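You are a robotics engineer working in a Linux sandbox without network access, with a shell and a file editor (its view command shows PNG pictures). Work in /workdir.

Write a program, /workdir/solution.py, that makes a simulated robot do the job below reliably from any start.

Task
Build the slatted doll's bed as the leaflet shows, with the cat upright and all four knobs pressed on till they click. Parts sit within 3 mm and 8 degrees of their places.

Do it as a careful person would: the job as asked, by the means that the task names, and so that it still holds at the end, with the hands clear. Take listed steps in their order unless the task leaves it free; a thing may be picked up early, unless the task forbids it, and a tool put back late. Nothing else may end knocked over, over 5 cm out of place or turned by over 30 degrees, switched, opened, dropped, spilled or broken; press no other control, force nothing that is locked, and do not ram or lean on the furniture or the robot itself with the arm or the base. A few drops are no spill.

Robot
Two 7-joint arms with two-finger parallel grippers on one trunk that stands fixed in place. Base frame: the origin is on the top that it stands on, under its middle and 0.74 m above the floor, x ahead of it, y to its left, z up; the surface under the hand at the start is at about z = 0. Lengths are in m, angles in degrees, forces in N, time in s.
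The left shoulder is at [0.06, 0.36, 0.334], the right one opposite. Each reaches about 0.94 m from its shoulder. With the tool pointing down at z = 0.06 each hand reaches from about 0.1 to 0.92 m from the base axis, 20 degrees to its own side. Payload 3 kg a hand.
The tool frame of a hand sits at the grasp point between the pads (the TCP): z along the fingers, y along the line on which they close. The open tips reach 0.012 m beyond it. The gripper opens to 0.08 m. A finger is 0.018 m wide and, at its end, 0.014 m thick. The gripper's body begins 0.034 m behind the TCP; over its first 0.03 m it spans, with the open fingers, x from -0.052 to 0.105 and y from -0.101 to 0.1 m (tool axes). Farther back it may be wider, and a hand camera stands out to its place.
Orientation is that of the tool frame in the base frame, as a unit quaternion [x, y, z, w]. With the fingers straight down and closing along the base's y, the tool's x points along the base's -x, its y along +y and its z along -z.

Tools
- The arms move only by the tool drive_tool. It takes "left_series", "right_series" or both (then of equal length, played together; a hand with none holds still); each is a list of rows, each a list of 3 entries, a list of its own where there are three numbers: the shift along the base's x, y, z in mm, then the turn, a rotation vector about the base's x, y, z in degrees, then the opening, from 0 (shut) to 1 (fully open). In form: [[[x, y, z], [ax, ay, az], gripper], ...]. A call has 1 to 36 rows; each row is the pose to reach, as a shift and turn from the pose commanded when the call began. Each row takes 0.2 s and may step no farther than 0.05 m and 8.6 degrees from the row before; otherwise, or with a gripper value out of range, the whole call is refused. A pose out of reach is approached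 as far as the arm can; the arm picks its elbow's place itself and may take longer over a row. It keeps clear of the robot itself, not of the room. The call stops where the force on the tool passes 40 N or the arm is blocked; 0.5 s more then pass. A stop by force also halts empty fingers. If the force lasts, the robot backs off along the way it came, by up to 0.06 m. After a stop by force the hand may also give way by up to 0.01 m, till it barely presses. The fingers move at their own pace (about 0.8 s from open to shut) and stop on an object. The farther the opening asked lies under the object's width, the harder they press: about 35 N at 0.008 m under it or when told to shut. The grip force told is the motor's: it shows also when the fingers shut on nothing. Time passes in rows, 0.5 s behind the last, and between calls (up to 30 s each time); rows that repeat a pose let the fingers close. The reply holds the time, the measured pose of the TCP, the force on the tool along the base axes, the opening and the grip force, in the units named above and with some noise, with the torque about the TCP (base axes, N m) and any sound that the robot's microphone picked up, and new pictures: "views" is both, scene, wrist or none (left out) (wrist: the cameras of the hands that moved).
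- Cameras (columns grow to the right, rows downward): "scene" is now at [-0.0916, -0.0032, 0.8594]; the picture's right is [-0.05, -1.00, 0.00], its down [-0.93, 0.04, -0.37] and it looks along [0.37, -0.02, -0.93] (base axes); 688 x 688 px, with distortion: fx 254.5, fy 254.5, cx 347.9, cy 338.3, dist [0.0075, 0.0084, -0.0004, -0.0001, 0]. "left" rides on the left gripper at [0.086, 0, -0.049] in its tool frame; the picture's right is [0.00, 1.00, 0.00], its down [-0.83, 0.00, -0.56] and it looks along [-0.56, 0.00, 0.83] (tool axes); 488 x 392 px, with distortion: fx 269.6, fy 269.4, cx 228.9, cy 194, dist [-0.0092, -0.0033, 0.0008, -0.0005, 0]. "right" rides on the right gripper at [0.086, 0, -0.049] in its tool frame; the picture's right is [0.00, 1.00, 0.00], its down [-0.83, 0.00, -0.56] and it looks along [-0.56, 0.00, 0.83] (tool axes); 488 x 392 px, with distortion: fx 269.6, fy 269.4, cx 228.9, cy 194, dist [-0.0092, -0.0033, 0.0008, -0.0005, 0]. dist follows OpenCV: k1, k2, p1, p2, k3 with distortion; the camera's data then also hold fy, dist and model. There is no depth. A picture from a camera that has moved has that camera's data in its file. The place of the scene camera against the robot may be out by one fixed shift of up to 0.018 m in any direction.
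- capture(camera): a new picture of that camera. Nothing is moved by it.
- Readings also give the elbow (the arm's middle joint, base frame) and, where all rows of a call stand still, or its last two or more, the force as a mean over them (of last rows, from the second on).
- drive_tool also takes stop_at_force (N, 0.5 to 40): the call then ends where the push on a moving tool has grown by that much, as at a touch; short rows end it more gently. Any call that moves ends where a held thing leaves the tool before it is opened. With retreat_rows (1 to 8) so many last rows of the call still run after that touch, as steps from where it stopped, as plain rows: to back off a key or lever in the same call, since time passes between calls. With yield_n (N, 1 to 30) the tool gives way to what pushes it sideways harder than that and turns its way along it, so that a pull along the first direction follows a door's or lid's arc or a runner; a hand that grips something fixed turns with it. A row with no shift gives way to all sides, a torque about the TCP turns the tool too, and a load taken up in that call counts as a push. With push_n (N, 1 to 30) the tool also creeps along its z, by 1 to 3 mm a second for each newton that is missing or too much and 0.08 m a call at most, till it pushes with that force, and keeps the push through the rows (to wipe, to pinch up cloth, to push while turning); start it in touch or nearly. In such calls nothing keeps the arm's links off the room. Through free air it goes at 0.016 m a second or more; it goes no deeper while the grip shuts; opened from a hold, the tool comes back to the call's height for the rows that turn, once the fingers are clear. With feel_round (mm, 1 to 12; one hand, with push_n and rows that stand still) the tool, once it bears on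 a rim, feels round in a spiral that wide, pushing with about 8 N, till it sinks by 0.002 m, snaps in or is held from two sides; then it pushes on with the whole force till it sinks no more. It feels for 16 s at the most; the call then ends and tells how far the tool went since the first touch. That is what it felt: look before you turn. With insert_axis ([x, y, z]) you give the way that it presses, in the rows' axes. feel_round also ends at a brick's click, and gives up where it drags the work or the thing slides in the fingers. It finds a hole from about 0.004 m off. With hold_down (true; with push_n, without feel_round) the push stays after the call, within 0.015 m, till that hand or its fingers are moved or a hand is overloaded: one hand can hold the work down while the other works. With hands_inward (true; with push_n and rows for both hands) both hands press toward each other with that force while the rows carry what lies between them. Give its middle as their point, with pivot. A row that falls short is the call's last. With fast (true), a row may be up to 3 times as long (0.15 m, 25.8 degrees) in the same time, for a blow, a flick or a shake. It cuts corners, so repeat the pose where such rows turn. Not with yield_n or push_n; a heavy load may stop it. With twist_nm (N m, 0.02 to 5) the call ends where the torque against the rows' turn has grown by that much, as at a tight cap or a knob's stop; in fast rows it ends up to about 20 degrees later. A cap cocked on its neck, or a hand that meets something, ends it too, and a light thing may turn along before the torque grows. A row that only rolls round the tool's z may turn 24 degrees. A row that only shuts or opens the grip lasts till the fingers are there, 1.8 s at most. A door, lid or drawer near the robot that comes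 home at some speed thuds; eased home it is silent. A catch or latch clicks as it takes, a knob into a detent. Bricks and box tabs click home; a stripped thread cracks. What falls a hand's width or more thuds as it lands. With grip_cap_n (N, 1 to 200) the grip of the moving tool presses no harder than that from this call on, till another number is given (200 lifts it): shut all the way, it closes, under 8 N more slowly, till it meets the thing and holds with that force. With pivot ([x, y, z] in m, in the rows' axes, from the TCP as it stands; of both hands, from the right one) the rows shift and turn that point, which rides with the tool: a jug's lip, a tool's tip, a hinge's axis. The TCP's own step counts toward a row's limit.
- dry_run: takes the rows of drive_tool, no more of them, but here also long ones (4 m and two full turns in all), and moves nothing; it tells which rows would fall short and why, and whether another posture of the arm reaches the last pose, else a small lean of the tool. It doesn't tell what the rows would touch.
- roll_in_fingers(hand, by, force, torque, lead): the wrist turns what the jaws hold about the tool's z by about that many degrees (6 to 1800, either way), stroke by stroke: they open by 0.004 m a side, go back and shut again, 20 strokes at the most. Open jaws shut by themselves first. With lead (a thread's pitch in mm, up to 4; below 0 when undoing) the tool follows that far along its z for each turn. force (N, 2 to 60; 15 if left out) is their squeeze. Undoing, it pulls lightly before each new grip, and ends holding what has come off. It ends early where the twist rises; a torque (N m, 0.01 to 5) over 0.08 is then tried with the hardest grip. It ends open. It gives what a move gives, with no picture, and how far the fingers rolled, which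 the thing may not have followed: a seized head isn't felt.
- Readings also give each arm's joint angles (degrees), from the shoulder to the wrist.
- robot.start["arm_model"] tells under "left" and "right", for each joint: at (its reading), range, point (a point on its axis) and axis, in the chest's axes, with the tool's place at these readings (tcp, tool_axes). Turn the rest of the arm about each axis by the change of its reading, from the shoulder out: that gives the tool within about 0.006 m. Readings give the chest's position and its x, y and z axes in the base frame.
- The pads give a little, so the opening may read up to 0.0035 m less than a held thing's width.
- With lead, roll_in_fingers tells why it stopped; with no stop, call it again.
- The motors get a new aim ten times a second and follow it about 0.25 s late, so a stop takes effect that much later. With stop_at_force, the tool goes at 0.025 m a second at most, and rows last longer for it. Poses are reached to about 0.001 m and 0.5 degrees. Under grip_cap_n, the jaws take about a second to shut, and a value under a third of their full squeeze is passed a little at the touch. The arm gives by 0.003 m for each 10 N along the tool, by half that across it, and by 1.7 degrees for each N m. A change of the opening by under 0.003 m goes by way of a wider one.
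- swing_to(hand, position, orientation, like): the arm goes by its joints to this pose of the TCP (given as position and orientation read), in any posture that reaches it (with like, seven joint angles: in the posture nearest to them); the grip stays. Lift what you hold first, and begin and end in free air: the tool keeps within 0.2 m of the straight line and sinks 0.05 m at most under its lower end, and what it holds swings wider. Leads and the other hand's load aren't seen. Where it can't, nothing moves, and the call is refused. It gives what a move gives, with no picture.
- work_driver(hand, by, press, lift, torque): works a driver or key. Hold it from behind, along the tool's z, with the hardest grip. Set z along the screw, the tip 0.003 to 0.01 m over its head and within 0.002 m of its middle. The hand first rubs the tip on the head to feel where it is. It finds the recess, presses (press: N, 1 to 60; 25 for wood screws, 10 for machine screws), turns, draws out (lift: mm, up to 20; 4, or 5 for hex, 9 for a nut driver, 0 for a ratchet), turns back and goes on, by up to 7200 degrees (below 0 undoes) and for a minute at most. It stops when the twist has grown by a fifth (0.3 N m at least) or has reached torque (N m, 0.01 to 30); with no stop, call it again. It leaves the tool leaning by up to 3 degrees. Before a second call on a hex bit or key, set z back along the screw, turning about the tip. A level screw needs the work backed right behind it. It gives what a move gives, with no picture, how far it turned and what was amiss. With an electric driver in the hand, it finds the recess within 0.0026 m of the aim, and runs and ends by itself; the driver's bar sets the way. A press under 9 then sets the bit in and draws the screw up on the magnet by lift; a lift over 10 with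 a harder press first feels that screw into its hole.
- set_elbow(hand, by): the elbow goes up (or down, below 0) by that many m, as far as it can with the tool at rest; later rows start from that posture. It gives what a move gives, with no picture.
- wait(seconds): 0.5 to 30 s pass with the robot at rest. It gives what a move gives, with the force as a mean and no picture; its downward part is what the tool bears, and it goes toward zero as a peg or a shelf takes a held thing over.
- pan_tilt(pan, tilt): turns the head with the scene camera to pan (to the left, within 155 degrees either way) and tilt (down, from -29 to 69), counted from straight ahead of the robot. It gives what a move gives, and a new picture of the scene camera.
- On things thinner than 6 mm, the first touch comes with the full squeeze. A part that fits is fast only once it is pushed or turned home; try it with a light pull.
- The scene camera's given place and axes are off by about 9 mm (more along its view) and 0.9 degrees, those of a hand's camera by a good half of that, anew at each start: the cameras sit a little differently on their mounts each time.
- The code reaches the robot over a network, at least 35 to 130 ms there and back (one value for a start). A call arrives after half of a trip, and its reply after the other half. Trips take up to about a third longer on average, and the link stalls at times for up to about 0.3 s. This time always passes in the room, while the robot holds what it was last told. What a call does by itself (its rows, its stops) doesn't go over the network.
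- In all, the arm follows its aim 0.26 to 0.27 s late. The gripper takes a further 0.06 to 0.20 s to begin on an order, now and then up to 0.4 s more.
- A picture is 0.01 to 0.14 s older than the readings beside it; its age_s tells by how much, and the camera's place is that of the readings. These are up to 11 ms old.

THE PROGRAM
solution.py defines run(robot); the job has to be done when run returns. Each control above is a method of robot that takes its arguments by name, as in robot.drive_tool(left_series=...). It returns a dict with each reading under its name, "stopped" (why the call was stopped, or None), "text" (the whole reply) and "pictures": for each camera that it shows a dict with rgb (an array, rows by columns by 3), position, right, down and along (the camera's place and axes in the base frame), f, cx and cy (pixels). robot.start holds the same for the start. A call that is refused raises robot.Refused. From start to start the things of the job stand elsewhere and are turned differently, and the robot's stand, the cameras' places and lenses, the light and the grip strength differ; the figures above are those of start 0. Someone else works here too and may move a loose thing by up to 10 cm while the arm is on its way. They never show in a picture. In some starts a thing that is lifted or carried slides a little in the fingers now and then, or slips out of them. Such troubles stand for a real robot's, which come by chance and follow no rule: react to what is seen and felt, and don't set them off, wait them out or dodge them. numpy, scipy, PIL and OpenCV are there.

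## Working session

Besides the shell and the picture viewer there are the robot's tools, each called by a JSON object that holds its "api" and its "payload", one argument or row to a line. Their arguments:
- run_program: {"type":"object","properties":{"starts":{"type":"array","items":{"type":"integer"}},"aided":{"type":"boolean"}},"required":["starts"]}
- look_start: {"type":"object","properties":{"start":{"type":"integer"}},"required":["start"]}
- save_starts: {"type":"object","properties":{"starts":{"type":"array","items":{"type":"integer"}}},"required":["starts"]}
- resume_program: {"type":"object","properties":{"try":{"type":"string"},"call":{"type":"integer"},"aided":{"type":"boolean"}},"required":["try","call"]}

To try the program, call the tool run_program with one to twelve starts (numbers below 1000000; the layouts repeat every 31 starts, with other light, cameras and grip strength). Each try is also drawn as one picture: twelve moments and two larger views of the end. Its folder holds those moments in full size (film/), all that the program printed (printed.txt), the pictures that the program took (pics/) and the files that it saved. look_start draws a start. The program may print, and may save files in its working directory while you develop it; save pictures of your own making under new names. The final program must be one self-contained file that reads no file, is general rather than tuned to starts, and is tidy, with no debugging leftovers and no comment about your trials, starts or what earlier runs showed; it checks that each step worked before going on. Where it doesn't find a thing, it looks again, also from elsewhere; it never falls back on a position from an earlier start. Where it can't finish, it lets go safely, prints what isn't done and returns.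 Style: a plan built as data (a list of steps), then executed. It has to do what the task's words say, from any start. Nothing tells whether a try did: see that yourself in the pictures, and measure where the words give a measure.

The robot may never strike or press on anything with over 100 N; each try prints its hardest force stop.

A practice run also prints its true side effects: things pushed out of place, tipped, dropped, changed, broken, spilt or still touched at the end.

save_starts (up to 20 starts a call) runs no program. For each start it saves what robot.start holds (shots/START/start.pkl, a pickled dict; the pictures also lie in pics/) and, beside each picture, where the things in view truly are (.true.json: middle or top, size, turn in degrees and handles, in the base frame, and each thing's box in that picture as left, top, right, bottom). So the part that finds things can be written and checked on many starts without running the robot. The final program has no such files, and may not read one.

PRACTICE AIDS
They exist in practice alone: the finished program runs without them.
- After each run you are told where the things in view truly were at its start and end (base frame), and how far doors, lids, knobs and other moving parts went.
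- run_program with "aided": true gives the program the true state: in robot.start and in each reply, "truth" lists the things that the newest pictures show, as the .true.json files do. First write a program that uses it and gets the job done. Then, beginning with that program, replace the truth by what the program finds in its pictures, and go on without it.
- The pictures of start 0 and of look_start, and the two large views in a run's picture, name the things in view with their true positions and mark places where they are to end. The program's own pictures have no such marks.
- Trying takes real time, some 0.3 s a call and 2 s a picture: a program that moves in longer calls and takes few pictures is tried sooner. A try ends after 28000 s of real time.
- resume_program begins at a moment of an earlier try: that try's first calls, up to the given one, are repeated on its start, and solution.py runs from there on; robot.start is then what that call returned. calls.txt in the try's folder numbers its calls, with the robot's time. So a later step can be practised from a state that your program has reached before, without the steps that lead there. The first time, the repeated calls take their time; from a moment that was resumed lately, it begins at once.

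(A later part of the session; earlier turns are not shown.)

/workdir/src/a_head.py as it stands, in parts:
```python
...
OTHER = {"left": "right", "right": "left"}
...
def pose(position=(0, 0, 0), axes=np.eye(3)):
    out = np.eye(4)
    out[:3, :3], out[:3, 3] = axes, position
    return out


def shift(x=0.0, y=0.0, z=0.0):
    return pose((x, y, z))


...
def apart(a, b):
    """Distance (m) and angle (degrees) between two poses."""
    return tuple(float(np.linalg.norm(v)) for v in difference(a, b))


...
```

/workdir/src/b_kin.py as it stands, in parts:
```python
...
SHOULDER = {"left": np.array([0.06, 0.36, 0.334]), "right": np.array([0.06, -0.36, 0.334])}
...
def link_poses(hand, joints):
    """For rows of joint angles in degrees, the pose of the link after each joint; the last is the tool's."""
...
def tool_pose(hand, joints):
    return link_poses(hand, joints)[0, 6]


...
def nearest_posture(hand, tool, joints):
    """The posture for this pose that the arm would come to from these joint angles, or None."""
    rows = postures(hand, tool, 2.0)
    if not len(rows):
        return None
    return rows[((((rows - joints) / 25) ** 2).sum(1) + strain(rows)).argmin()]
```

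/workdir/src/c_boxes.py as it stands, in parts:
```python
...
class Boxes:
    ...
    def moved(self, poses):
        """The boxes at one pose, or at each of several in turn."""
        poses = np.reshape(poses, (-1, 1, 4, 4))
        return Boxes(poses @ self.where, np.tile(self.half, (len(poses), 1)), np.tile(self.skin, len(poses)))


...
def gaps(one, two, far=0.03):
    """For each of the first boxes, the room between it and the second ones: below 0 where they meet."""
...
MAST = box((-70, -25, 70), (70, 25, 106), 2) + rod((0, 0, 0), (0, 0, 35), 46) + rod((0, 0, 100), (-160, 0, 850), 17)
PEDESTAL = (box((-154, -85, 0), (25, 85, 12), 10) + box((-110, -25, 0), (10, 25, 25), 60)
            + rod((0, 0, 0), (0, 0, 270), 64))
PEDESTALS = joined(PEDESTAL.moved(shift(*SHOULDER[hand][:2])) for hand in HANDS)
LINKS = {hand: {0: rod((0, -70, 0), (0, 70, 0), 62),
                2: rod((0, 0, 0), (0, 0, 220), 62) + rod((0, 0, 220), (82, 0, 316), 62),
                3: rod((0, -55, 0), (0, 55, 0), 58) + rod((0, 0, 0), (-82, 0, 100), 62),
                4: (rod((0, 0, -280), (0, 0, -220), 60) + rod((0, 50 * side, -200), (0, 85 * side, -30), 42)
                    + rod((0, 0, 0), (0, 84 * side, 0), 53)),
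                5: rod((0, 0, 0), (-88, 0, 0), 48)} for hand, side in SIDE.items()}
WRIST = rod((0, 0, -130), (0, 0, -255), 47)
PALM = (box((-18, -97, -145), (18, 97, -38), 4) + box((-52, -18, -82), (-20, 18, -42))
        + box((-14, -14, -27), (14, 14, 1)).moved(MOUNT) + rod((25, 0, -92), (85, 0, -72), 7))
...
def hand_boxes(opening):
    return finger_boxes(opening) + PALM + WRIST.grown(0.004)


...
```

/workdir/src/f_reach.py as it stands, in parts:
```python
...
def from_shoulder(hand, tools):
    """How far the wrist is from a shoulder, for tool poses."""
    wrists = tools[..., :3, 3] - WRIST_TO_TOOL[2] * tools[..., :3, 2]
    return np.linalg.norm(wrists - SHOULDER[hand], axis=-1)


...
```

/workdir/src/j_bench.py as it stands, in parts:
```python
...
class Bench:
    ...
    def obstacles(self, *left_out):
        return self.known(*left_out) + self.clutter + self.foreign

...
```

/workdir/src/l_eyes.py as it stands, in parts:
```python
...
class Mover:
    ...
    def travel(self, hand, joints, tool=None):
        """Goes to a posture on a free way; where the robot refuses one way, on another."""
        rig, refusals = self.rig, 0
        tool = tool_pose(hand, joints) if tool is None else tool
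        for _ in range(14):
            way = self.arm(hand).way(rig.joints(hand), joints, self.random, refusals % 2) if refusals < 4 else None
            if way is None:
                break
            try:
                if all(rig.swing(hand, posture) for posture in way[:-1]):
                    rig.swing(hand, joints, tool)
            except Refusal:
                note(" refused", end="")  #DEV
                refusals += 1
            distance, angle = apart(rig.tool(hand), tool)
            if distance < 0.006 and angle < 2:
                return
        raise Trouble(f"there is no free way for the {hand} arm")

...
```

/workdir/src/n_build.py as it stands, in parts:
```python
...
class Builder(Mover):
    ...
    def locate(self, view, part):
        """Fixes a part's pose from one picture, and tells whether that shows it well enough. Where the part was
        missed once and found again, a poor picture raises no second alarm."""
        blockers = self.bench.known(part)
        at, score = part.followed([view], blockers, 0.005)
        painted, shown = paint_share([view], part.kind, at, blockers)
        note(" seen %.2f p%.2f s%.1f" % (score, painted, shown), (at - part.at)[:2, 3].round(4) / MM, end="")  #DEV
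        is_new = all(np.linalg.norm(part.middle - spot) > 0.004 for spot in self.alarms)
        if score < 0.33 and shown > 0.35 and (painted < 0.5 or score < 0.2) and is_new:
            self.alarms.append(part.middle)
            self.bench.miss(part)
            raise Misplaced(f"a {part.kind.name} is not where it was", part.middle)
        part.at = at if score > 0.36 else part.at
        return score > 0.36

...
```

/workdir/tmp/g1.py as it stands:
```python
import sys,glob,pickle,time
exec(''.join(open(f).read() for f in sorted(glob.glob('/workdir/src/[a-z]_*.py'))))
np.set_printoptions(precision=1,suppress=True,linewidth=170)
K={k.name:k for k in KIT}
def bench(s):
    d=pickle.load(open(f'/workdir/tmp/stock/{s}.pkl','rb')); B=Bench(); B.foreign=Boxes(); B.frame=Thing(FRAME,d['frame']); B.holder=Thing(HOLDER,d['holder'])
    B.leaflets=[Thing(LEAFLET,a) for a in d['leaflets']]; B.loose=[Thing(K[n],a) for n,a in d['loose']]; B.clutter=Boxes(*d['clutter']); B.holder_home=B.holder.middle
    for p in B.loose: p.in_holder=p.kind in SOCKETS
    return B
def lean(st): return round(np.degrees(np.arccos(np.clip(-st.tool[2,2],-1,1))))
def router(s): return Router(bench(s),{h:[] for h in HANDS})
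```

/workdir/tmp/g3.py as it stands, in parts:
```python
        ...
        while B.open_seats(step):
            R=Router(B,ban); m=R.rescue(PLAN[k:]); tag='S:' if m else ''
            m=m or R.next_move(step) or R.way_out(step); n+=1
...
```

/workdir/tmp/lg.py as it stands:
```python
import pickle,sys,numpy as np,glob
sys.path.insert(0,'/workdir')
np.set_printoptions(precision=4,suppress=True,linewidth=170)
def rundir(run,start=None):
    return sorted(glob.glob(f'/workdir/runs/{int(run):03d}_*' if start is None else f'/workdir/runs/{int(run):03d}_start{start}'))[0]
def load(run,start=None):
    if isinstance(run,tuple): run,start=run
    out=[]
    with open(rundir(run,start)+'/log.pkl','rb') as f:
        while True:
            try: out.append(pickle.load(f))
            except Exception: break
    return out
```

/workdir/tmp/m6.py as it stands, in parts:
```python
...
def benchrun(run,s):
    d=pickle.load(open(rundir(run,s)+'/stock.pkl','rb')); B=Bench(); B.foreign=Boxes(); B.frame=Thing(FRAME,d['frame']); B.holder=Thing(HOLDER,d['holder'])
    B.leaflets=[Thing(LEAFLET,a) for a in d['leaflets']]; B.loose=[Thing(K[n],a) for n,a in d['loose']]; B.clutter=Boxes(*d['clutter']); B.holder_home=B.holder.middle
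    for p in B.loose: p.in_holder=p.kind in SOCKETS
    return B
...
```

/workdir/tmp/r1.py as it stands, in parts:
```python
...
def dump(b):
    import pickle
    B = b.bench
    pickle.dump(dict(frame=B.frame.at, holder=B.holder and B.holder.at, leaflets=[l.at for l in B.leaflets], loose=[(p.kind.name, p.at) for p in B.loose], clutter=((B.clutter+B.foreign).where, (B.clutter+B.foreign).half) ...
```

```bash
cd /workdir/tmp && free -m && sed -i 's/^            R=Router(B,ban); m=R.rescue(PLAN\[k:\]);/            os.environ.get("V") and print(line[-60:],round(time.time()-t),flush=True)\n            R=Router(B,ban); m=R.rescue(PLAN[k:]);/' g3.py && export OMP_NUM_THREADS=1 OPENBLAS_NUM_THREADS=1 && (PB=1 timeout 280 python g3.py 30 11 9 19 15 > B.txt 2>&1 &) ; V=1 PB=1 timeout 280 python g3.py 27; cat B.txt
```

```text
               total        used        free      shared  buff/cache   available
Mem:            3984         339        3499          13         377        3644
Swap:              0           0           0
 | 0
 | l5 18
 | l5 r0 33
 | l5 r0 r2 46
 | l5 r0 r2 r2 59
 | l5 r0 r2 r2 R:lath:r20c 70
 | l5 r0 r2 r2 R:lath:r20c l11 | 79
 | l5 r0 r2 r2 R:lath:r20c l11 | l1 90
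 | l5 r0 r2 r2 R:lath:r20c l11 | l1 l7/45,45 | 99
 | l5 r0 r2 r2 R:lath:r20c l11 | l1 l7/45,45 | l2 114
 | l5 r0 r2 r2 R:lath:r20c l11 | l1 l7/45,45 | l2 l2 125
 | l5 r0 r2 r2 R:lath:r20c l11 | l1 l7/45,45 | l2 l2 l3 137
 | l5 r0 r2 r2 R:lath:r20c l11 | l1 l7/45,45 | l2 l2 l3 l4 | 147
 r0 r2 r2 R:lath:r20c l11 | l1 l7/45,45 | l2 l2 l3 l4 | l4 | 159
 r2 r2 R:lath:r20c l11 | l1 l7/45,45 | l2 l2 l3 l4 | l4 | l1 172
h:r20c l11 | l1 l7/45,45 | l2 l2 l3 l4 | l4 | l1 l10/45,45 | 182
c l11 | l1 l7/45,45 | l2 l2 l3 l4 | l4 | l1 l10/45,45 | l5 | 192
 | l1 l7/45,45 | l2 l2 l3 l4 | l4 | l1 l10/45,45 | l5 | r0 | 203
l1 l7/45,45 | l2 l2 l3 l4 | l4 | l1 l10/45,45 | l5 | r0 | l1 210
30  | l3c l3 l1 l3c DRAG[lath [12.  0.] by lath r lean45 c7] r5 | r0 l1 | r0 r3 r0 r0 | r0 | r0 l12/45,45 | r4 | l0 | r1 r8 | r3 l2 t 53
11  | S:DRAG[holder [30.  0.] by tall post r lean15 c9] r3 l0 l1 l2 DRAG[lath [-47.  17.] by lath l lean0 c10] r8c | r1 r3 | r0 r0 r0 l5 | r1 | r0 l1 | r7 | l0 | l0 l3 | r0 l1 t 95
9  | S:DRAG[holder [ -5. -30.] by slat r lean15 c10] l3c l7 r1 l2 l6 | r0 r0 | r2 r1 r1 R:slat:r10 r1 | r0 | r1 l2 | r8 | l8 | l0 r0 | l1 l1 t 55
19  | S:DRAG[holder [30.  0.] by tall post r lean0 c9] r2c l0 l2 l3 l6 | r0 r1 | r3 r0 r0 r2 | r0 | l0 l0 | r7 | l0 | r0 r0 | r0 l2 t 49
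```

```bash
cd /workdir && for d in runs/028_* runs/029_* runs/030_*; do echo "$d $(tail -1 $d/printed.txt | cut -c1-20) :: $(grep -o '! [A-Za-z]*(.[a-z ]*' $d/log.txt | sed 's/! //; s/Misplaced(.//; s/Trouble(.//; s/there is no free way for the/NFW/; s/is not where it was/moved/' | sort | uniq -c | tr -s ' ' | tr '\n' ';' | cut -c1-250)"; done; grep -B1 -h "Dropped" runs/02[89]_*/log.txt runs/030_*/log.txt | cut -c1-60 | grep -v '^--' | head -40
```

```text
runs/028_start1 Not done: lay the la ::  2 Dropped('left; 13 a lath moved;
runs/028_start3 Not done: lay the la ::  1 Dropped('right; 14 a lath moved;
runs/028_start5 Not done: lay the la ::  1 Dropped('left; 14 a lath moved;
runs/028_start6 Not done: lay the la ::  2 Dropped('left; 13 no hand can bring a lath to its seat;
runs/029_start15 Not done: lay the la ::  9 a lath moved;
runs/029_start21 Not done: lay the la ::  1 a lath is not in its seat; 2 a lath moved; 6 the left arm did not get there ;
runs/029_start27 The bed is built. ::  1 Dropped('right; 1 NFW left arm; 1 a lath moved;
runs/029_start30 Not done: press the  ::  1 NFW left arm; 2 NFW right arm; 1 a ball knob has not clicked on; 2 a ball knob moved; 5 no hand can bring a ball knob to its seat; 1 the hand did not get down to a ball knob ;
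runs/029_start3102 The bed is built. ::  2 Dropped('right; 1 a lath moved;
runs/029_start3107 The bed is built. ::  1 NFW right arm;
runs/029_start3109 Not done: stand the  ::  1 NFW right arm; 1 a panel moved; 6 no hand can bring a panel to its seat; 1 the fingers did not close on a panel;
runs/029_start3111 Not done: lay the la ::  9 a lath moved;
runs/029_start3112 Not done: lay the la ::  9 no hand can bring a lath to its seat;
runs/029_start3118 The bed is built. ::  2 NFW left arm; 1 a lath moved;
runs/029_start6208 The bed is built. ::  2 NFW left arm; 1 a slat would not go in; 1 the hand did not get down to a flat knob ;
runs/029_start6219 Not done: stand the  ::  1 Dropped('right; 2 NFW right arm; 2 a lath moved; 1 a panel moved; 4 no hand can bring a panel to its seat; 1 the fingers did not close on a panel;
runs/030_start15 The bed is built. ::  1 Dropped('left; 1 Dropped('right;
runs/030_start21 The bed is built. ::  1 a lath would not go in;
runs/030_start30 Not done: press the  ::  2 NFW right arm; 1 a lath would not go in; 1 a short post would not go in; 1 a tall post would not go in; 9 no hand can bring a ball knob to its seat; 1 the left arm did not get there ;
runs/030_start3109 The bed is built. ::  1 a panel is not in its seat;
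runs/030_start3111 Not done: lay the la ::  1 a lath is not in its seat; 3 a lath moved; 2 the fingers did not close on a lath; 1 the hand did not get down to a lath ;
runs/030_start3112 Not done: lay the la ::  5 NFW left arm; 1 NFW right arm; 1 Refusal('swing; 1 a lath moved; 1 a lath would not go in;
runs/030_start6200 The bed is built. ::  2 NFW right arm; 1 a ball knob moved;
runs/030_start6203 The bed is built. ::  1 a lath would not go in; 1 the hand did not get down to a lath ;
runs/030_start6205 The bed is built. ::  1 NFW left arm; 1 Refusal('swing;
runs/030_start6216 The bed is built. ::  1 NFW left arm; 2 the hand did not get down to a flat knob ;
runs/030_start6219 The bed is built. ::  1 a lath moved; 1 the hand did not get down to a panel ;
runs/030_start6224 The bed is built. :: 
lath [-40.   0.] l 86 c5.0 seen 0.72 p0.93 s1.0 [0.  0.2] se
 ! Dropped('left') 121.8 [ 0.283 -0.009  0.092]
lath [-40.   0.] l 215 c1.6 seen 0.65 p0.88 s1.0 [-4.   0.3]
 ! Dropped('left') 253.8 [ 0.357 -0.066  0.14 ]
lath [40.  0.] r 90 c3.1 seen 0.71 p0.92 s1.0 [-0.4  0.4] se
 ! Dropped('right') 134.4 [0.29  0.131 0.092]
lath [-40.   0.] l 78 c4.0 seen 0.82 p0.75 s0.8 [-0.3  0.2] 
 ! Dropped('left') 114.7 [ 0.261 -0.07   0.094]
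lath [40.  0.] l 127 c8.6 seen 0.63 p0.71 s0.8 [-0.1  0.5] l
 ! Dropped('left') 166.1 [ 0.108 -0.178  0.292]
lath [80.  0.] l 250 c9.3 seen 0.51 p0.43 s1.0 [ 0.1 -0.3] l
 ! Dropped('left') 278.0 [ 0.311 -0.255  0.135]
lath [40.  0.] r 146 c4.7 seen 0.85 p0.95 s1.0 [ 0.4 -1.5] s
 ! Dropped('right') 184.2 [0.199 0.219 0.429]
lath [80.  0.] r 237 c12.6 seen 0.78 p0.91 s1.0 [-1.2  0.1] 
 ! Dropped('right') 260.1 [ 0.366 -0.146  0.131]
foot rail [117.   0.] r 831 c2.0 seen 0.84 p0.80 s1.0 [-0.2 
 ! Dropped('right') 845.1 [ 0.537 -0.37   0.056]
panel pluck r 1075 c6.2 seen 0.68 p0.85 s1.0 [-0.1  1.8] see
 ! Dropped('right') 1098.2 [ 0.426 -0.159  0.055]
lath [80.  0.] l 280 c13.3 seen 0.66 p0.90 s1.0 [-0.8 -0.2] 
 ! Dropped('left') 296.6 [ 0.264 -0.207  0.057]
foot rail [117.   0.] r 792 c2.7 seen 0.82 p0.78 s1.0 [-0.2 
 ! Dropped('right') 810.6 [ 0.492 -0.208  0.177]
```

```bash
cd /workdir && for d in runs/030_*; do grep -B1 -E "no free way|Refusal|did not get" $d/log.txt | grep -v '^--' | sed -E 's/ seen [^]]*\]//g; s/\| frame [^]]*\] [0-9.]*//g' | cut -c1-170 | sed "s/^/${d#runs/030_start} /" | grep -v '^3112'; done
```

```text
30 short post [117. -72.] l 752 c10.9 w-0.4   hand 0.22/0.71
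30  ! Trouble('the left arm did not get there (None)') 794.0 [ 0.246 -0.052  0.12 ]
30 panel [117.   0.] r 930 c7.2 w-0.6  Fz 0.2
30  ! Trouble('there is no free way for the right arm') 948.0 [0.258 0.324 0.112]
30 panel [117.   0.] r 948 c0.7
30  ! Trouble('there is no free way for the right arm') 948.0 [0.258 0.324 0.112]
30  ! Misplaced('no hand can bring a ball knob to its seat') 1094.8 [0.247 0.195 0.217]
30  lead refused lead lead  look: there is no free way for the right arm
30   look: there is no free way for the right arm
30  ! Misplaced('no hand can bring a ball knob to its seat') 1177.6 [0.239 0.22  0.257]
30  lead refused  look: there is no free way for the right arm
30   look: there is no free way for the right arm
30   look: there is no free way for the right arm
30  ! Misplaced('no hand can bring a ball knob to its seat') 1257.7 [0.272 0.316 0.21 ]
30   look: there is no free way for the right arm
30  ! Misplaced('no hand can bring a ball knob to its seat') 1415.9 [0.273 0.316 0.21 ]
30  lead refused lead refused refused  look: there is no free way for the right arm
3111 lath [80.  0.] l 1690 c22.5
3111  ! Misplaced("the hand did not get down to a lath (stopped in row 10 (left hand): the force on the tool changed by as much as was asked; the commanded pose now lies on th
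6200 panel [117.   0.] r 678 c3.9 w-0.7  Fz -0.2
6200  ! Trouble('there is no free way for the right arm') 701.0 [0.29  0.326 0.112]
6200 panel [117.   0.] r 712 c5.1 w-0.4  Fz -0.4
6200  ! Trouble('there is no free way for the right arm') 729.6 [0.291 0.335 0.106]
6203 lath [40.  0.] r 84 c3.3
6203  ! Misplaced("the hand did not get down to a lath (stopped in row 2 (right hand): the force on the tool changed by as much as was asked; the commanded pose now lies on th
6205 lath [80.  0.] l 280 c9.2 lead lead lead
6205  ! Refusal('swing_to was refused: it found no way there; nothing moved') 312.6 [ 0.23  -0.362  0.055]
6205 lath [80.  0.] l 313 c9.6 lead lead lead refused lead lead lead lead lead lead lead lead lead lead
6205  ! Trouble('there is no free way for the left arm') 398.9 [ 0.48  -0.31   0.255]
6216 lath [80.  0.] l 220 c6.7 lead lead lead lead refused lead lead lead lead lead lead lead lead lead
6216  ! Trouble('there is no free way for the left arm') 290.0 [ 0.324 -0.386  0.232]
6216 flat knob [117. -72.] l 998 c0.5
6216  ! Misplaced('the hand did not get down to a flat knob (stopped in row 9 (left hand): the arm was blocked (forearm on something outside); the commanded pose is now the me
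6216 flat knob [117.  72.] l 1068 c1.5
6216  ! Misplaced('the hand did not get down to a flat knob (stopped in row 8 (left hand): the arm was blocked (forearm on something outside); the commanded pose is now the me
6219 panel [117.   0.] r 735 c11.1
6219  ! Misplaced('the hand did not get down to a panel (None)') 764.3 [0.246 0.285 0.112]
```

```bash
cd /workdir/tmp && head -8 ../runs/030_start6203/log.txt | cut -c1-420; cat > x7.py <<'EOF'
from m6 import *
from lg import load
np.set_printoptions(precision=3)
B=benchrun(30,6203); L=load(30,6203)
for i,(name,kw,r) in enumerate(L):
    if 95<r.get('t',0)<125 and name!='capture' and name!='dry_run':
        print(i,name,r['t'],r['right_position'],r['right_ft_force'],r['right_joint angles'],(r['stopped'] or '')[:60])
        if r['stopped'] and 'row 2' in r['stopped']:
            T=pose(r['right_position'],Rotation.from_quat(r['right_orientation']).as_matrix()); H=hand_boxes(r['right_grip_width']).moved(T)
            print(gaps(H,B.obstacles(),.1), gaps(H,MAST+PEDESTALS,.1)); print(r['text'])
EOF
python x7.py; python - <<'EOF'
from PIL import Image
EOF
```

```text
calibrated 0.98 8 84.3

lath [40.  0.] r 84 c3.3 seen 0.61 p0.60 s1.0 [-1.2 -0.3] seen 0.83 p0.70 s1.0 [ 0.1 -1.3]
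 ! Misplaced("the hand did not get down to a lath (stopped in row 2 (right hand): the force on the tool changed by as much as was asked; the commanded pose now lies on the row's line, as far along as the tool got)") 120.2 [0.164 0.12  0.061]
  moved frame 0.12

lath [40.  0.] r 137 c2.8 seen 0.63 p0.82 s1.0 [ 0.5 -0.8] seen 0.77 p0.92 s1.0 [-0.3  0.2] w-1.3  | frame 0.99 [-0.3 -0.3] 0.01 hand 0.69/0.72 > [-0.   0.5  0. ] 
 CHECK frame 0.99 | 0.61 [-0.2 -0.1 -0.8] 0.9
50 drive_tool 105.0 [0.2658, -0.6533, 0.5155] [0.6, -0.8, -0.6] [-54.0, -35.2, -0.7, 125.2, -0.3, 89.7, -44.7] 
51 swing_to 107.2 [0.2656, -0.6535, 0.5153] [-0.7, -0.5, 0.1] [-54.0, -35.2, -0.7, 125.3, -0.3, 89.7, -44.7] 
52 swing_to 109.4 [0.2655, -0.6536, 0.5153] [-0.2, -1.0, -0.6] [-54.0, -35.2, -0.7, 125.2, -0.3, 89.7, -44.7] 
53 swing_to 112.1 [0.5328, -0.2488, 0.3187] [-0.1, 0.2, 0.0] [7.7, -8.6, 1.6, 130.5, 14.2, 60.8, 5.9] 
54 swing_to 114.6 [0.1842, 0.1168, 0.0888] [0.9, 0.6, -0.7] [70.6, 18.2, 2.5, 135.4, 29.3, 32.4, 55.6] 
56 swing_to 116.6 [0.1654, 0.1199, 0.0609] [2.7, -1.3, 10.2] [77.9, 21.3, -0.4, 138.1, -12.3, 20.7, 7.2] 
58 swing_to 117.5 [0.1646, 0.12, 0.0609] [4.3, -0.3, 10.5] [78.0, 21.3, -0.5, 138.1, -12.4, 20.7, 7.4] 
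59 drive_tool 118.5 [0.1638, 0.1195, 0.061] [-1.2, -1.4, 1.4] [77.8, 21.2, -0.3, 138.3, -12.3, 20.5, 7.5] stopped in row 2 (right hand): the force on the tool changed
[0.037 0.073 0.043 0.035 0.044 0.034 0.05  0.072 0.089 0.1   0.1  ] [0.1   0.1   0.1   0.1   0.1   0.1   0.083 0.1   0.059 0.072 0.1  ]
t: 118.5
left_position: [0.2655, 0.6538, 0.5155]
left_orientation: [-0.087, 0.996, -0.002, 0.001]
left_ft_force: [0.1, -0.8, 0.3]
left_ft_torque: [0.0, -0.03, 0.0]
left_grip_width: 0.0799
left_finger_force: 0.1
left_joint angles: [-53.7, -34.9, -1.0, 125.0, -0.4, 90.1, -44.5]
left_elbow: [-0.0058, 0.2696, 0.6377]
right_position: [0.1638, 0.1195, 0.061]
right_orientation: [-0.653, 0.757, -0.028, 0.026]
right_ft_force: [-1.2, -1.4, 1.4]
right_ft_torque: [0.0, -0.04, 0.0]
right_grip_width: 0.037
right_finger_force: 0.0
right_joint angles: [77.8, 21.2, -0.3, 138.3, -12.3, 20.5, 7.5]
right_elbow: [0.0998, -0.1736, 0.5981]
right joints allow a turn about the tool's z of: [150.0, -250.0]
chest position: [-0.0, -0.0001, 0.334]
chest axes: [[1.0, 0.0, 0.0], [0.0, 1.0, 0.0], [0.0, 0.0, 1.0]]
head pan, tilt: [18.2, 64.3]
stopped in row 2 (right hand): the force on the tool changed by as much as was asked; the commanded pose now lies on the row's line, as far along as the tool got
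60 drive_tool 119.3 [0.1644, 0.1195, 0.0612] [-0.9, 0.0, 0.9] [77.2, 21.2, 0.3, 138.2, -11.3, 20.8, 7.0] 
61 drive_tool 120.2 [0.1641, 0.1196, 0.0609] [1.1, 0.1, 8.7] [77.6, 21.2, -0.1, 138.3, -11.8, 20.6, 7.7] 
62 swing_to 123.3 [0.1941, 0.1191, 0.308] [0.9, -0.3, 0.2] [68.5, -8.4, 10.9, 133.5, -21.6, 53.3, -88.0] 
```

```bash
cd /workdir
cp -r src src_ctx9 && cat tmp/ed.py && cat src/i_find.py
```

```text
def edit(p,*pairs):
    p='/workdir/src/'+p; s=open(p).read()
    for a,b in pairs:
        if isinstance(a,tuple):
            i=s.index(a[0]); j=s.index(a[1],i) if a[1] else len(s); s=s[:i]+b+s[j:]
        else:
            assert s.count(a)==1,(p,a,s.count(a)); s=s.replace(a,b)
    open(p,'w').write(s)


# ---------------------------------------------------------------- finding things in pictures

CELL = 0.0025
WHOLE_TABLE = np.array([[-0.1, -0.85], [0.75, 1.1]])
LIKELY, SURE = 0.42, 0.62
UNEXPECTED, EXPECTED = 0.3, 0.55
FREE_SPREAD = (0.004, 0.004, 0.004, 0.08, 0.08, 0.08)


def overhead(views, paint, height, region, blockers):
    """A map of a level: how much of the paint the pictures show at each cell, and how many of them show the cell."""
    xs, ys = (np.arange(low, high, CELL) for low, high in region.T)
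    votes, count = np.zeros((2, len(xs), len(ys)), np.float32)
    corners = np.stack(np.meshgrid(region[0, 0] + CELL * (np.arange(len(xs) // 4 + 1) * 4 + 1.5),
                                   region[0, 1] + CELL * (np.arange(len(ys) // 4 + 1) * 4 + 1.5), height,
                                   indexing="ij"), -1)[:, :, 0]
    for view in views:
        pixels = cv2.resize(np.float32(view.project(corners)), None, fx=4, fy=4)[:len(xs), :len(ys)]
        shown = cv2.remap(view.uncovered(blockers), pixels, None, cv2.INTER_LINEAR)
        votes += shown * sample(likeness(view.colours, paint), pixels)
        count += shown
    return votes, count


def footprint(shape, at):
    """A mask of the cells that a shape covers from above, about its middle."""
    size = int(shape.radius / CELL) + 5
    mask = np.zeros((2 * size + 1,) * 2, np.uint8)
    pieces = shape.hulls or np.split(shape.corners, len(shape.boxes))
    for piece in pieces:
        cells = ((piece - shape.middle) @ at[:2, :3].T / CELL + size)[:, ::-1]
        cv2.fillConvexPoly(mask, cv2.convexHull((cells * 16).astype(np.int32)), 1, shift=4)
    return mask


def proposals(views, kind, rest, region, blockers, most):
    """The poses, in one way of resting, at which patches of the kind's paint have its outline: a list for each."""
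    middle = apply(rest, kind.shape.middle)
    votes, count = overhead(views, kind.paint, middle[2] + 0.2 * (middle[2] - rest_height(kind, rest)), region, blockers)
    share = votes / (count + 0.6)
    lever = np.linalg.norm((apply(rest, kind.shape.corners) - middle)[:, :2], axis=1).max()
    period = 360 / kind.alike if abs(rest[2, 2]) > 0.9 else 360
    yaws = np.arange(0, period, min(30.0, np.degrees(0.011 / lever)))
    best, best_yaw = np.zeros((2,) + share.shape, np.float32)
    for yaw in yaws:
        mask = footprint(kind.shape, turn("z", yaw) @ rest)
        inner = cv2.erode(mask, np.ones((2, 2))) if mask.sum() > 60 else mask
        ring = cv2.dilate(mask, np.ones((7, 7))) - cv2.dilate(mask, np.ones((3, 3)))
        match = cv2.filter2D(share, -1, np.float32(inner / inner.sum() - 0.8 * ring / ring.sum()))
        best_yaw[match > best] = yaw
        best = np.maximum(best, match)
    cells = np.argwhere((best == ndimage.maximum_filter(best, 9)) & (best > max(0.15, 0.25 * best.max())))
    cells = sorted(cells, key=lambda cell: -best[tuple(cell)])[:most]
    flips = (0, 180) if period > 180 else (0,)
    return [[shift(*region[0] + CELL * cell) @ turn("z", best_yaw[tuple(cell)] + flip) @ shift(*-middle[:2]) @ rest
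             for flip in flips] for cell in cells]


def rest_height(kind, at):
    return apply(at, np.concatenate(kind.shape.hulls or [kind.shape.corners]))[:, 2].min()


def paint_share(views, kind, at, blockers):
    """How much of a thing that the pictures can show has its paint, and how many pictures' worth they show."""
    cores = kind.shape.cores
    sizes = cores.half.prod(1)
    random = np.random.default_rng(0)
    which = random.choice(len(cores), 60, p=sizes / sizes.sum())
    points = apply(at, cores.where[which, :3, 3] + random.uniform(-1, 1, (60, 3)) * np.maximum(cores.half[which] - 0.002, 0))
    shares = [np.zeros(0)]
    for view in views:
        pixels = view.project(points)
        shown = view.inside(pixels) & ~hidden(points, view.camera[:3, 3], view.body + blockers)
        shares.append(likeness(sample(view.colours, pixels[None])[0], kind.paint)[shown])
    shares = np.concatenate(shares)
    return float(shares.sum() / (len(shares) + 3)), len(shares) / len(points)


def best_views(views, kind, at, blockers, most=4):
    """The pictures that show most of a thing's edges, for its size in them."""
    worth = [len(visible_edges(view, kind.shape, at, blockers, 4.0)[0]) for view in views]
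    return [views[k] for k in np.argsort(worth)[::-1][:most] if worth[k] >= 4]


def borne_out(views, kind, at, blockers, agreement, trust):
    """How well pictures bear out a thing's pose (0 to 1), by its fitted edges, its outline and its paint. Glare and
    shade hide the paint, so for a thing that is expected there, a greater share (trust) is granted without it."""
    painted, shown = paint_share(views, kind, at, blockers)
    outline = search(views, kind.shape, at, blockers, 0.0)[1]
    print('   ', kind.name, at[:3, 3].round(3), round(at[2, 2], 2), 'agree %.2f outline %.2f paint %.2f shown %.1f' % (agreement, outline, painted, shown)) if VERBOSE > 1 else 0  #DEV
    return (agreement + outline) / 2 * min(1.0, trust + painted) * min(1.0, 0.65 + shown / 4)


def follow(views, kind, at, blockers, reach, turn_reach, trust=UNEXPECTED):
    """Fixes a resting thing that is about at a pose. Gives its pose and how well the pictures bear it out (0 to 1)."""
    views = best_views(views, kind, at, blockers)
    if not views:
        return at, 0.0
    turns = turn_reach > 0 and (kind.alike < ROUND or abs(at[2, 2]) < 0.9)
    at = search(views, kind.shape, at, blockers, reach, turn_reach * turns)[0]
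    spread = np.multiply(LEVEL_SPREAD, [1, 1, max(turns, 1e-3)])
    values, _, agreement = fit(lambda v: [(view, view.camera, kind.shape, on_level(at, v), blockers) for view in views], spread)
    return on_level(at, values), borne_out(views, kind, on_level(at, values), blockers, agreement, trust)


def follow_freely(views, kind, at, blockers, spread=FREE_SPREAD, trust=UNEXPECTED):
    """The same for a thing that may also be higher, lower or tilted."""
    def placed(values):
        return at @ shift(*kind.shape.middle) @ twist(values) @ shift(*-kind.shape.middle)

    values, _, agreement = fit(lambda v: [(view, view.camera, kind.shape, placed(v), blockers) for view in views],
                               spread, (6.0, 4.0, 2.5, 1.5))
    return placed(values), borne_out(views, kind, placed(values), blockers, agreement, trust)


def track_frame(views, at, blockers):
    """The frame's pose from close by, where it was last seen or a few millimetres off; and how sure that is."""
    def fitted(start, reaches):
        values, _, agreement = fit(lambda v: [(view, view.camera, FRAME.shape, on_level(start, v), blockers)
                                              for view in views], [0.002, 0.002, 0.005], reaches)
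        return on_level(start, values), agreement

    found = fitted(at, (4.0, 2.5, 1.5))
    if found[1] < 0.8:
        slid = search(views, FRAME.shape, at, blockers, 0.009, 4.0)[0]
        found = max(found, fitted(slid, (3.0, 2.0, 1.5)), key=lambda item: item[1])
    return found


def find(views, kind, blockers, region=WHOLE_TABLE, wanted=1, least=LIKELY):
    """The likeliest poses of so many things of a kind, as (score, pose)."""
    found = []
    for rest in kind.rests:
        for guesses in proposals(views, kind, rest, region, blockers, wanted + 4):
            for guess in guesses:
                lever = np.linalg.norm(np.ptp(apply(guess, kind.shape.corners)[:, :2], axis=0)) / 2
                at, score = follow(views, kind, guess, blockers, 0.006, min(45.0, np.degrees(0.014 / lever)))
                found = distinct(kind, found + [(score, at)])
            if sum(score > SURE for score, _ in found) >= wanted:
                return found[:wanted]
    return [(score, at) for score, at in found[:wanted] if score > least]


def painted_points(views, paint, region, blockers, same_paint):
    """Points in space that the pictures show in a paint for which no known thing accounts, and how surely."""
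    lines = [np.arange(low, high, 0.004) for low, high in (*region.T, (0.003, 0.14))]
    points = np.stack(np.meshgrid(*lines), -1).reshape(-1, len(lines[2]), 3).astype(np.float32)
    votes = []
    for view in views:
        pixels, painted = view.project(points), likeness(view.colours, paint)
        against = (1 - painted) * (0.6 + 1.4 * likeness(view.colours, "table"))
        vote = sample(np.float32(painted * view.uncovered(same_paint) - against), pixels)
        votes.append((vote * view.inside(pixels)).ravel().astype(np.float32))
    keep = np.maximum(votes, 0).sum(0) > 1.5
    points = points.reshape(-1, 3)[keep]
    merit = sum(vote[keep] * ~hidden(points, view.camera[:3, 3], view.body + blockers) for view, vote in zip(views, votes))
    return points[merit > 1.5], merit[merit > 1.5]


def streaks(points, merit, length, most=3):
    """The middles and directions of the straight streaks, of about this length, that hold most of the points."""
    random, found = np.random.default_rng(0), []
    while len(found) < most and len(points) > 15:
        best = np.zeros(len(points))
        for a, b in points[random.integers(len(points), size=(300, 2))]:
            along = (points - (a + b) / 2) @ unit(b - a)
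            aside = np.linalg.norm(points - (a + b) / 2 - np.outer(along, unit(b - a)), axis=1)
            weights = merit * np.exp(-(aside / 0.014) ** 4) * (np.abs(along) < 0.6 * length)
            best = weights if weights.sum() > best.sum() else best
        middle = np.average(points, 0, best)
        way = np.linalg.eigh(np.cov(points.T, aweights=best))[1][:, 2]
        found.append((middle + way * np.percentile((points[best > 0.5] - middle) @ way, (1, 99)).mean(), way))
        points, merit = points[best < 0.01], merit[best < 0.01]
    return found


def find_tumbled(views, kind, blockers, same_paint, region):
    """The likeliest pose of a part that may lie on other things or lean against them, as (score, pose)."""
    shape, found = kind.shape, [(0.0, None)]
    sizes = np.ptp(shape.corners, axis=0)
    for middle, way in streaks(*painted_points(views, kind.paint, region, blockers, same_paint), sizes.max()):
        across = unit(np.cross(UP, way) + 1e-6)
        streak = np.array([way, across, np.cross(way, across)]).T
        for rest, flip in itertools.product(kind.rests, (0, 180)):
            long = rest[:3, shape.long_axis]
            at = turn("z", flip - np.degrees(np.arctan2(long[1], long[0]))) @ pose(axes=rest[:3, :3]) @ shift(*-shape.middle)
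            is_long = sizes.max() > 0.06 and abs(long[2]) < 0.5
            at = pose(middle, streak if is_long else np.eye(3)) @ at
            some = best_views(views, kind, at, blockers, 5)
            if some and not (flip and kind.alike == 2 and rest[2, 2] > 0.9):
                for first, reach, turn_reach in ((1, 0.012, 30 * is_long), (2, 0.012, 6), (0, 0.016, 6), (1, 0.004, 15 * is_long)):
                    plane = pose(apply(at, shape.middle), np.roll(streak if is_long else np.eye(3), -first, 1))
                    at = search(some, shape, at, blockers, reach, turn_reach, plane=plane)[0]
                at, score = follow_freely(some, kind, at, blockers)
                height, gap = rest_height(kind, at), gaps(shape.cores.moved(at), blockers).min()
                if height > -0.003 and gap > -0.0075 and min(height, gap) < 0.006:
                    found.append((score, at))
        if max(score for score, _ in found) > SURE:
            break
    return max(found, key=lambda item: item[0])


def distinct(kind, found):
    """The surest first, and none that takes the room of a surer one."""
    kept, cores = [], kind.shape.cores
    for score, at in sorted(found, key=lambda item: -item[0]):
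        if all(gaps(cores.moved(at), cores.moved(other)).min() > -0.002 for _, other in kept):
            kept.append((score, at))
    return kept


def find_leaflets(views):
    """The leaflets that stand along the far side of the table."""
    def best(at, *reaches):
        some = best_views(views, LEAFLET, at, Boxes(), 4)
        return search(some, LEAFLET.shape, at, Boxes(), *reaches, doubt=100) if some else (at, 0.0)

    def apart_from(found, distance):
        kept = []
        for at, score in sorted(found, key=lambda item: -item[1]):
            if all(np.abs(at[:2, 3] - other[:2, 3]).max() > distance for other, _ in kept):
                kept.append((at, score))
        return kept

    rough = [best(shift(x, y), 0.055, 5.0, 0.007) for x in (0.47, 0.56, 0.65) for y in np.arange(-0.9, 1.0, 0.1)]
    exact = [best(at, 0.014, 2.0, 0.002) for at, _ in apart_from(rough, 0.015)[:12]]
    print('leaflets', [(at[:2, 3].round(3).tolist(), round(score, 2)) for at, score in apart_from(exact, 0.015)[:6]]) if VERBOSE else 0  #DEV
    return [at for at, score in apart_from(exact, 0.4) if score > 0.25]


def find_clutter(views, known):
    """Boxes over whatever else lies on the table: low ones over narrow patches, tall ones over wide patches."""
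    region = np.array([[0.0, WHOLE_TABLE[0, 1]], [0.7, WHOLE_TABLE[1, 1]]])
    votes, count = overhead(views, "table", 0.015, region, known.grown(0.002))
    mask = cv2.morphologyEx(np.uint8((votes < 0.25 * count) & (count > 0.9)), cv2.MORPH_OPEN, np.ones((3, 3)))
    labels, count = ndimage.label(mask)
    inset = ndimage.distance_transform_edt(mask) * CELL
    patches, boxes = [np.argwhere(labels == k + 1) for k in range(count)], Boxes()
    while patches:
        cells = patches.pop()
        middle, size, angle = cv2.minAreaRect(np.float32(cells))
        if len(cells) < 0.7 * size[0] * size[1] and min(size) * CELL > 0.03:
            along = cells[:, np.ptp(cells, axis=0).argmax()]
            patches += [cells[along <= along.mean()], cells[along > along.mean()]]
            continue
        height = 0.17 if inset[tuple(cells.T)].max() > 0.025 else 0.032
        at = shift(*region[0] + CELL * np.array(middle), height / 2) @ turn("z", angle)
        is_shadow = gaps(Boxes(at, (0, 0, height / 2)), known)[0] < 0.018 and min(size) * CELL < 0.025
        if not is_shadow:
            boxes += Boxes(at, ((size[0] + 1) * CELL / 2, (size[1] + 1) * CELL / 2, height / 2))
    return boxes
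```

```bash
cd /workdir/tmp && cat > x8.py <<'EOF'
from g1 import *
from lg import load
import os
np.set_printoptions(precision=0,suppress=True,linewidth=200)
rows=[]
for d in sorted(glob.glob('/workdir/runs/029_*')+glob.glob('/workdir/runs/030_*')):
    run,s=os.path.basename(d).split('_start'); 
    L=[]
    with open(d+'/log.pkl','rb') as f:
        while True:
            try: n,kw,r=pickle.load(f)
            except Exception: break
            r.pop('pictures',None)
            L.append((n,kw,r))
    last=None
    for n,kw,r in L:
        if n=='swing_to':
            h=kw['hand']; T=pose(kw['position'],Rotation.from_quat(kw['orientation']).as_matrix())
            rows.append((int(run),int(s),h,T,np.array(kw['like']),'refused' in r,np.array(last[h+'_joint angles']),np.array(r[h+'_joint angles']) if 'refused' not in r else None,r.get('refused')))
        if 'left_joint angles' in r: last=r
pickle.dump(rows,open('swings.pkl','wb')); print(len(rows),sum(r[5] for r in rows))
EOF
python x8.py; cat > x9.py <<'EOF'
from g1 import *
np.set_printoptions(precision=0,suppress=True,linewidth=200)
rows=pickle.load(open('swings.pkl','rb'))
import collections
print(collections.Counter(r[8] for r in rows))
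def feat(h,T,q):
    P=link_poses(h,q); own=LINKS[h][0].moved(P[:,0]); ped=PEDESTAL.moved(shift(*SHOULDER[h][:2])); up=LINKS[h][2].moved(P[:,2])
    l4=LINKS[h][4].moved(P[:,4]); l5=LINKS[h][5].moved(P[:,5]); H=(PALM+WRIST).moved(P[:,6])
    return np.array([from_shoulder(h,T),gaps(l4,own,.2).min(),gaps(l5,own,.2).min(),gaps(H,own,.2).min(),gaps(l4,ped,.2).min(),gaps(l5,ped,.2).min(),gaps(H,ped,.2).min()])*1e3
seen=set()
out=[]
for run,s,h,T,q,ref,q0,q1,_ in rows:
    if q[3]<158 or from_shoulder(OTHER[h],T)<.36: continue
    key=(s,h,tuple((T[:3,3]*100).round()),ref)
    if key in seen: continue
    seen.add(key); qq=q if ref else q1
    if apart(tool_pose(h,qq),T)[0]>.01: qq=nearest_posture(h,T,qq)
    if qq is None: continue
    out.append((qq[3],ref,s,h[0],qq,feat(h,T,qq),T[2,3]))
out.sort(key=lambda x:x[0])
for lo in range(158,176,2):
    o=[x for x in out if lo<=x[0]<lo+2]; print(lo,len(o),sum(x[1] for x in o))
print('wrist l4-own l5-own H-own l4-ped l5-ped H-ped')
for x in out:
    if x[1] or x[0]>167.5: print('REF' if x[1] else '   ',x[2],x[3],x[4],x[5],round(x[6],2))
EOF
python x9.py
```

```text
7365 514
Counter({None: 6851, 'it found no way there; nothing moved': 514})
158 149 1
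160 159 0
162 172 2
164 112 9
166 48 7
168 19 7
170 17 6
172 6 4
174 0 0
wrist l4-own l5-own H-own l4-ped l5-ped H-ped
REF 3109 l [  20.  -17.   -3.  160.   -2.   50. -181.] [374. 166. 183. 200. 197. 200. 200.] 0.18
REF 3112 l [-20.  41.  85. 162. -69.  78.  36.] [327.  17.  99. 114.  94. 165.  98.] 0.08
REF 3112 l [-140.   58.   96.  164.  -61.   69.   33.] [324.  20.  91. 103. 107. 167. 115.] 0.13
REF 3107 l [ -25.   27.   85.  165.  -67.   29. -151.] [316.   4.  84. 137.  76. 149. 194.] 0.09
REF 6216 l [ -43.   64.  113.  165.  -61.   71. -148.] [317.  28.  91. 141. 117. 177. 188.] 0.21
REF 3112 l [  18.   74. -106.  165.   56.  105.  -31.] [295.  81.  86.  20. 166. 171.  72.] 0.18
REF 21 l [ -85.   85.   95.  165.  -69.   90. -103.] [306.   5.  83. 114.  96. 163. 150.] 0.15
REF 3112 l [-152.   23.   85.  165.  -63.   26.   -7.] [318.   6.  82. 135.  78. 147. 166.] 0.09
REF 6216 l [ -35.   47.   99.  165.  -66.   51. -146.] [317.  10.  83. 146.  92. 159. 194.] 0.13
REF 3107 l [ -14.   17.   76.  166.  -59.   19. -156.] [318.   7.  83. 135.  76. 142. 190.] 0.07
REF 3112 l [-141.   16.   75.  166.  -58.   18.  -10.] [319.   8.  83. 135.  76. 142. 164.] 0.07
REF 6216 l [ -27.   29.   86.  166.  -70.   31. -145.] [309.  -2.  79. 131.  70. 144. 188.] 0.09
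REF 3112 l [-138.   62.  104.  166.  -71.   67.   27.] [309.   6.  81. 110.  93. 162. 134.] 0.16
REF 21 l [ -84.   65.   90.  166.  -68.   69. -108.] [308.  -1.  78. 128.  84. 148. 151.] 0.11
REF 3112 l [-139.   63.   99.  166.  -74.   66.   26.] [305.  -3.  78. 120.  84. 156. 133.] 0.15
REF 15 l [-32.  42.  86. 167. -80.  43.   8.] [299. -11.  75. 122.  61. 140. 151.] 0.09
REF 6216 l [ -17.   17.   78.  167.  -61.   19. -150.] [311.   1.  77. 128.  69. 137. 184.] 0.08
REF 3112 l [-21.  80.  79. 167. -71.  89.  65.] [296. -10.  74. 100.  68. 134.  60.] 0.08
REF 3112 l [ -9.  32.  75. 168. -66.  68.  42.] [302.  -8.  74. 116.  59. 128.  46.] 0.05
    6205 r [ -70.    9.   39.  168.  -44.    8. -172.] [317.  32. 103. 152.  77. 127. 189.] 0.06
    6208 l [  59.   58.  -92.  168.   71.  103. -192.] [287.  65.  70.  97. 136. 141.  45.] 0.11
    6208 l [ -6.  -9. -10. 168. -10.  51.  -4.] [327. 122. 134. 129. 135. 143.  93.] 0.11
    6208 l [  58.   54.  -92.  168.   69.  100. -191.] [288.  64.  69.  98. 135. 140.  46.] 0.11
    30 l [-51. -13.  20. 168.  43.  48.  26.] [318. 117. 122. 156. 140. 145. 114.] 0.12
    3112 l [-136.   78.  -74.  168.   78.   91.  -58.] [291.  67.  72. 112. 118. 123.  40.] 0.06
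    3112 l [  54.  -21.   26.  168.   23.   52. -172.] [322. 109. 114. 166. 146. 151. 152.] 0.15
REF 3112 l [-25.  81.  93. 168. -58.  94.  65.] [287.   0.  67.  55.  92. 144.  60.] 0.14
REF 6203 l [  80.   49. -112.  169.   28.   88.  -37.] [290.  66.  71.  12. 144. 149.  39.] 0.18
    6200 r [  39.    6.   26.  169.  -54.    8. -152.] [303.  31. 112. 147.  57. 122. 168.] 0.06
REF 3112 l [ -8. -60.  51. 169.  51.  66.  14.] [302.  79.  84. 104. 160. 165. 140.] 0.24
REF 3112 l [  -2.   67.   77.  169.  -76.   86. -136.] [288. -21.  66. 119.  51. 120.  60.] 0.06
    21 l [ -27.  -24.   -9.  169.   17.   40. -121.] [325. 124. 129. 148. 146. 151. 142.] 0.18
    21 l [ -20.  -10.  -13.  169.   28.   28. -131.] [323. 121. 126. 154. 132. 137. 143.] 0.12
    3112 l [ -6. -58.  49. 169.  50.  65.  15.] [302.  80.  85. 105. 159. 164. 140.] 0.24
    6203 l [   4.  -16.   12.  169.   11.   72. -177.] [304. 120. 126. 126. 138. 143.  84.] 0.15
REF 3102 l [-118.   53.   77.  169.  -63.   66. -127.] [295. -14.  65. 124.  59. 118.  87.] 0.06
REF 3112 l [-130.   83. -102.  169.   51.  102.  -58.] [275.  59.  64.  13. 143. 148.  41.] 0.18
    30 l [  8.  -9. -20. 170. -46.  60. -16.] [302.  71. 114. 121.  77. 131.  69.] 0.12
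    3111 r [ 36. -81.  42. 170.  41.  88.  48.] [284.  83.  88.  27. 168. 173.  80.] 0.29
REF 3112 l [-134.   36.   89.  170.  -78.   37. -151.] [282. -27.  59. 107.  44. 122. 160.] 0.09
    30 l [  8. -24. -19. 170. -42.  73. -22.] [294.  75. 114.  98.  96. 145.  69.] 0.18
    3112 l [ 30. -28.  21. 170.  69.  34.  -0.] [289. 107. 112. 166. 142. 147. 158.] 0.2
REF 3112 l [-127.   21.   85.  170.  -70.   23. -154.] [284. -25.  57. 104.  42. 117. 160.] 0.08
REF 3112 l [  -9.   76.   91.  170.  -65.   98. -136.] [273. -20.  55.  93.  70. 127.  78.] 0.12
    3118 l [ -35.   -8.    4.  170.   36.   59. -166.] [300. 117. 122. 146. 120. 125.  59.] 0.11
    6203 l [-45. -13.   6. 171.  35.  47.  23.] [306. 115. 120. 149. 124. 129.  96.] 0.12
    3112 l [ -19.   63.  109.  171.  -50.   89. -147.] [276.  11.  58.  78.  95. 138.  86.] 0.16
    3102 r [  1.   4.  -8. 171.  48.   6. -39.] [295. 112. 117. 160. 103. 108. 109.] 0.06
    3112 l [-130.   81.  -88.  171.   66.   97.  -56.] [271.  47.  52.  58. 118. 123.  35.] 0.12
    3112 l [ 69.   5. -10. 171.  87.   2. -15.] [251. 111. 110. 101. 102. 107.  96.] 0.06
    3118 l [ -38.  -23.    4.  171.   31.   72. -159.] [291. 114. 119. 109. 132. 137.  58.] 0.17
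    3118 l [ -36.  -23.    1.  171.   30.   72. -159.] [291. 114. 119. 109. 132. 137.  58.] 0.17
REF 15 l [-37.  10. 101. 171. -43.  15. -14.] [300.  12.  53. 127.  67. 114. 153.] 0.08
    6224 r [  46.  -26.    3.  171.  -23.   28. -106.] [310.  74. 117. 160. 113. 138. 165.] 0.19
REF 3112 l [-142.   36.   99.  171.  -68.   37. -159.] [282. -22.  51. 115.  48. 118. 161.] 0.11
    3118 l [ 81.  71. -72. 172.  74.  78. -85.] [275.  48.  53.  95.  95. 100.  46.] 0.06
REF 3112 l [-26.  58. 104. 172. -48.  77.  47.] [280.   6.  52.  51.  88. 128.  51.] 0.14
    3109 r [  25.   -6.    2.  172.    1.   14. -154.] [312. 104. 115. 200. 109. 114. 192.] 0.1
REF 3112 l [-139.   43.   89.  172.  -83.   44.   29.] [268. -41.  47.  95.  30. 110.  94.] 0.09
REF 3112 l [ -14.   55.  100.  172.  -55.   80. -147.] [275.  -9.  48.  97.  72. 120.  81.] 0.12
REF 3112 l [ -13.   54.   99.  172.  -55.   79. -147.] [276.  -9.  47.  98.  71. 120.  80.] 0.12
    6205 r [ -11.  -11.  -10.  172.   -6.   19. -199.] [310. 105. 110. 198. 111. 117. 191.] 0.12
REF 3112 l [-11.  43.  88. 172. -60.  59.  43.] [281. -25.  45. 101.  50. 107.  46.] 0.08
REF 3112 l [ -2.  57.  81. 172. -84.  69.  47.] [268. -43.  46. 100.  25. 103.  47.] 0.06
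    6200 r [ 114.  -18.  -48.  172.  -44.   24. -162.] [295.  40.  68. 151.  69. 117. 177.] 0.12
```

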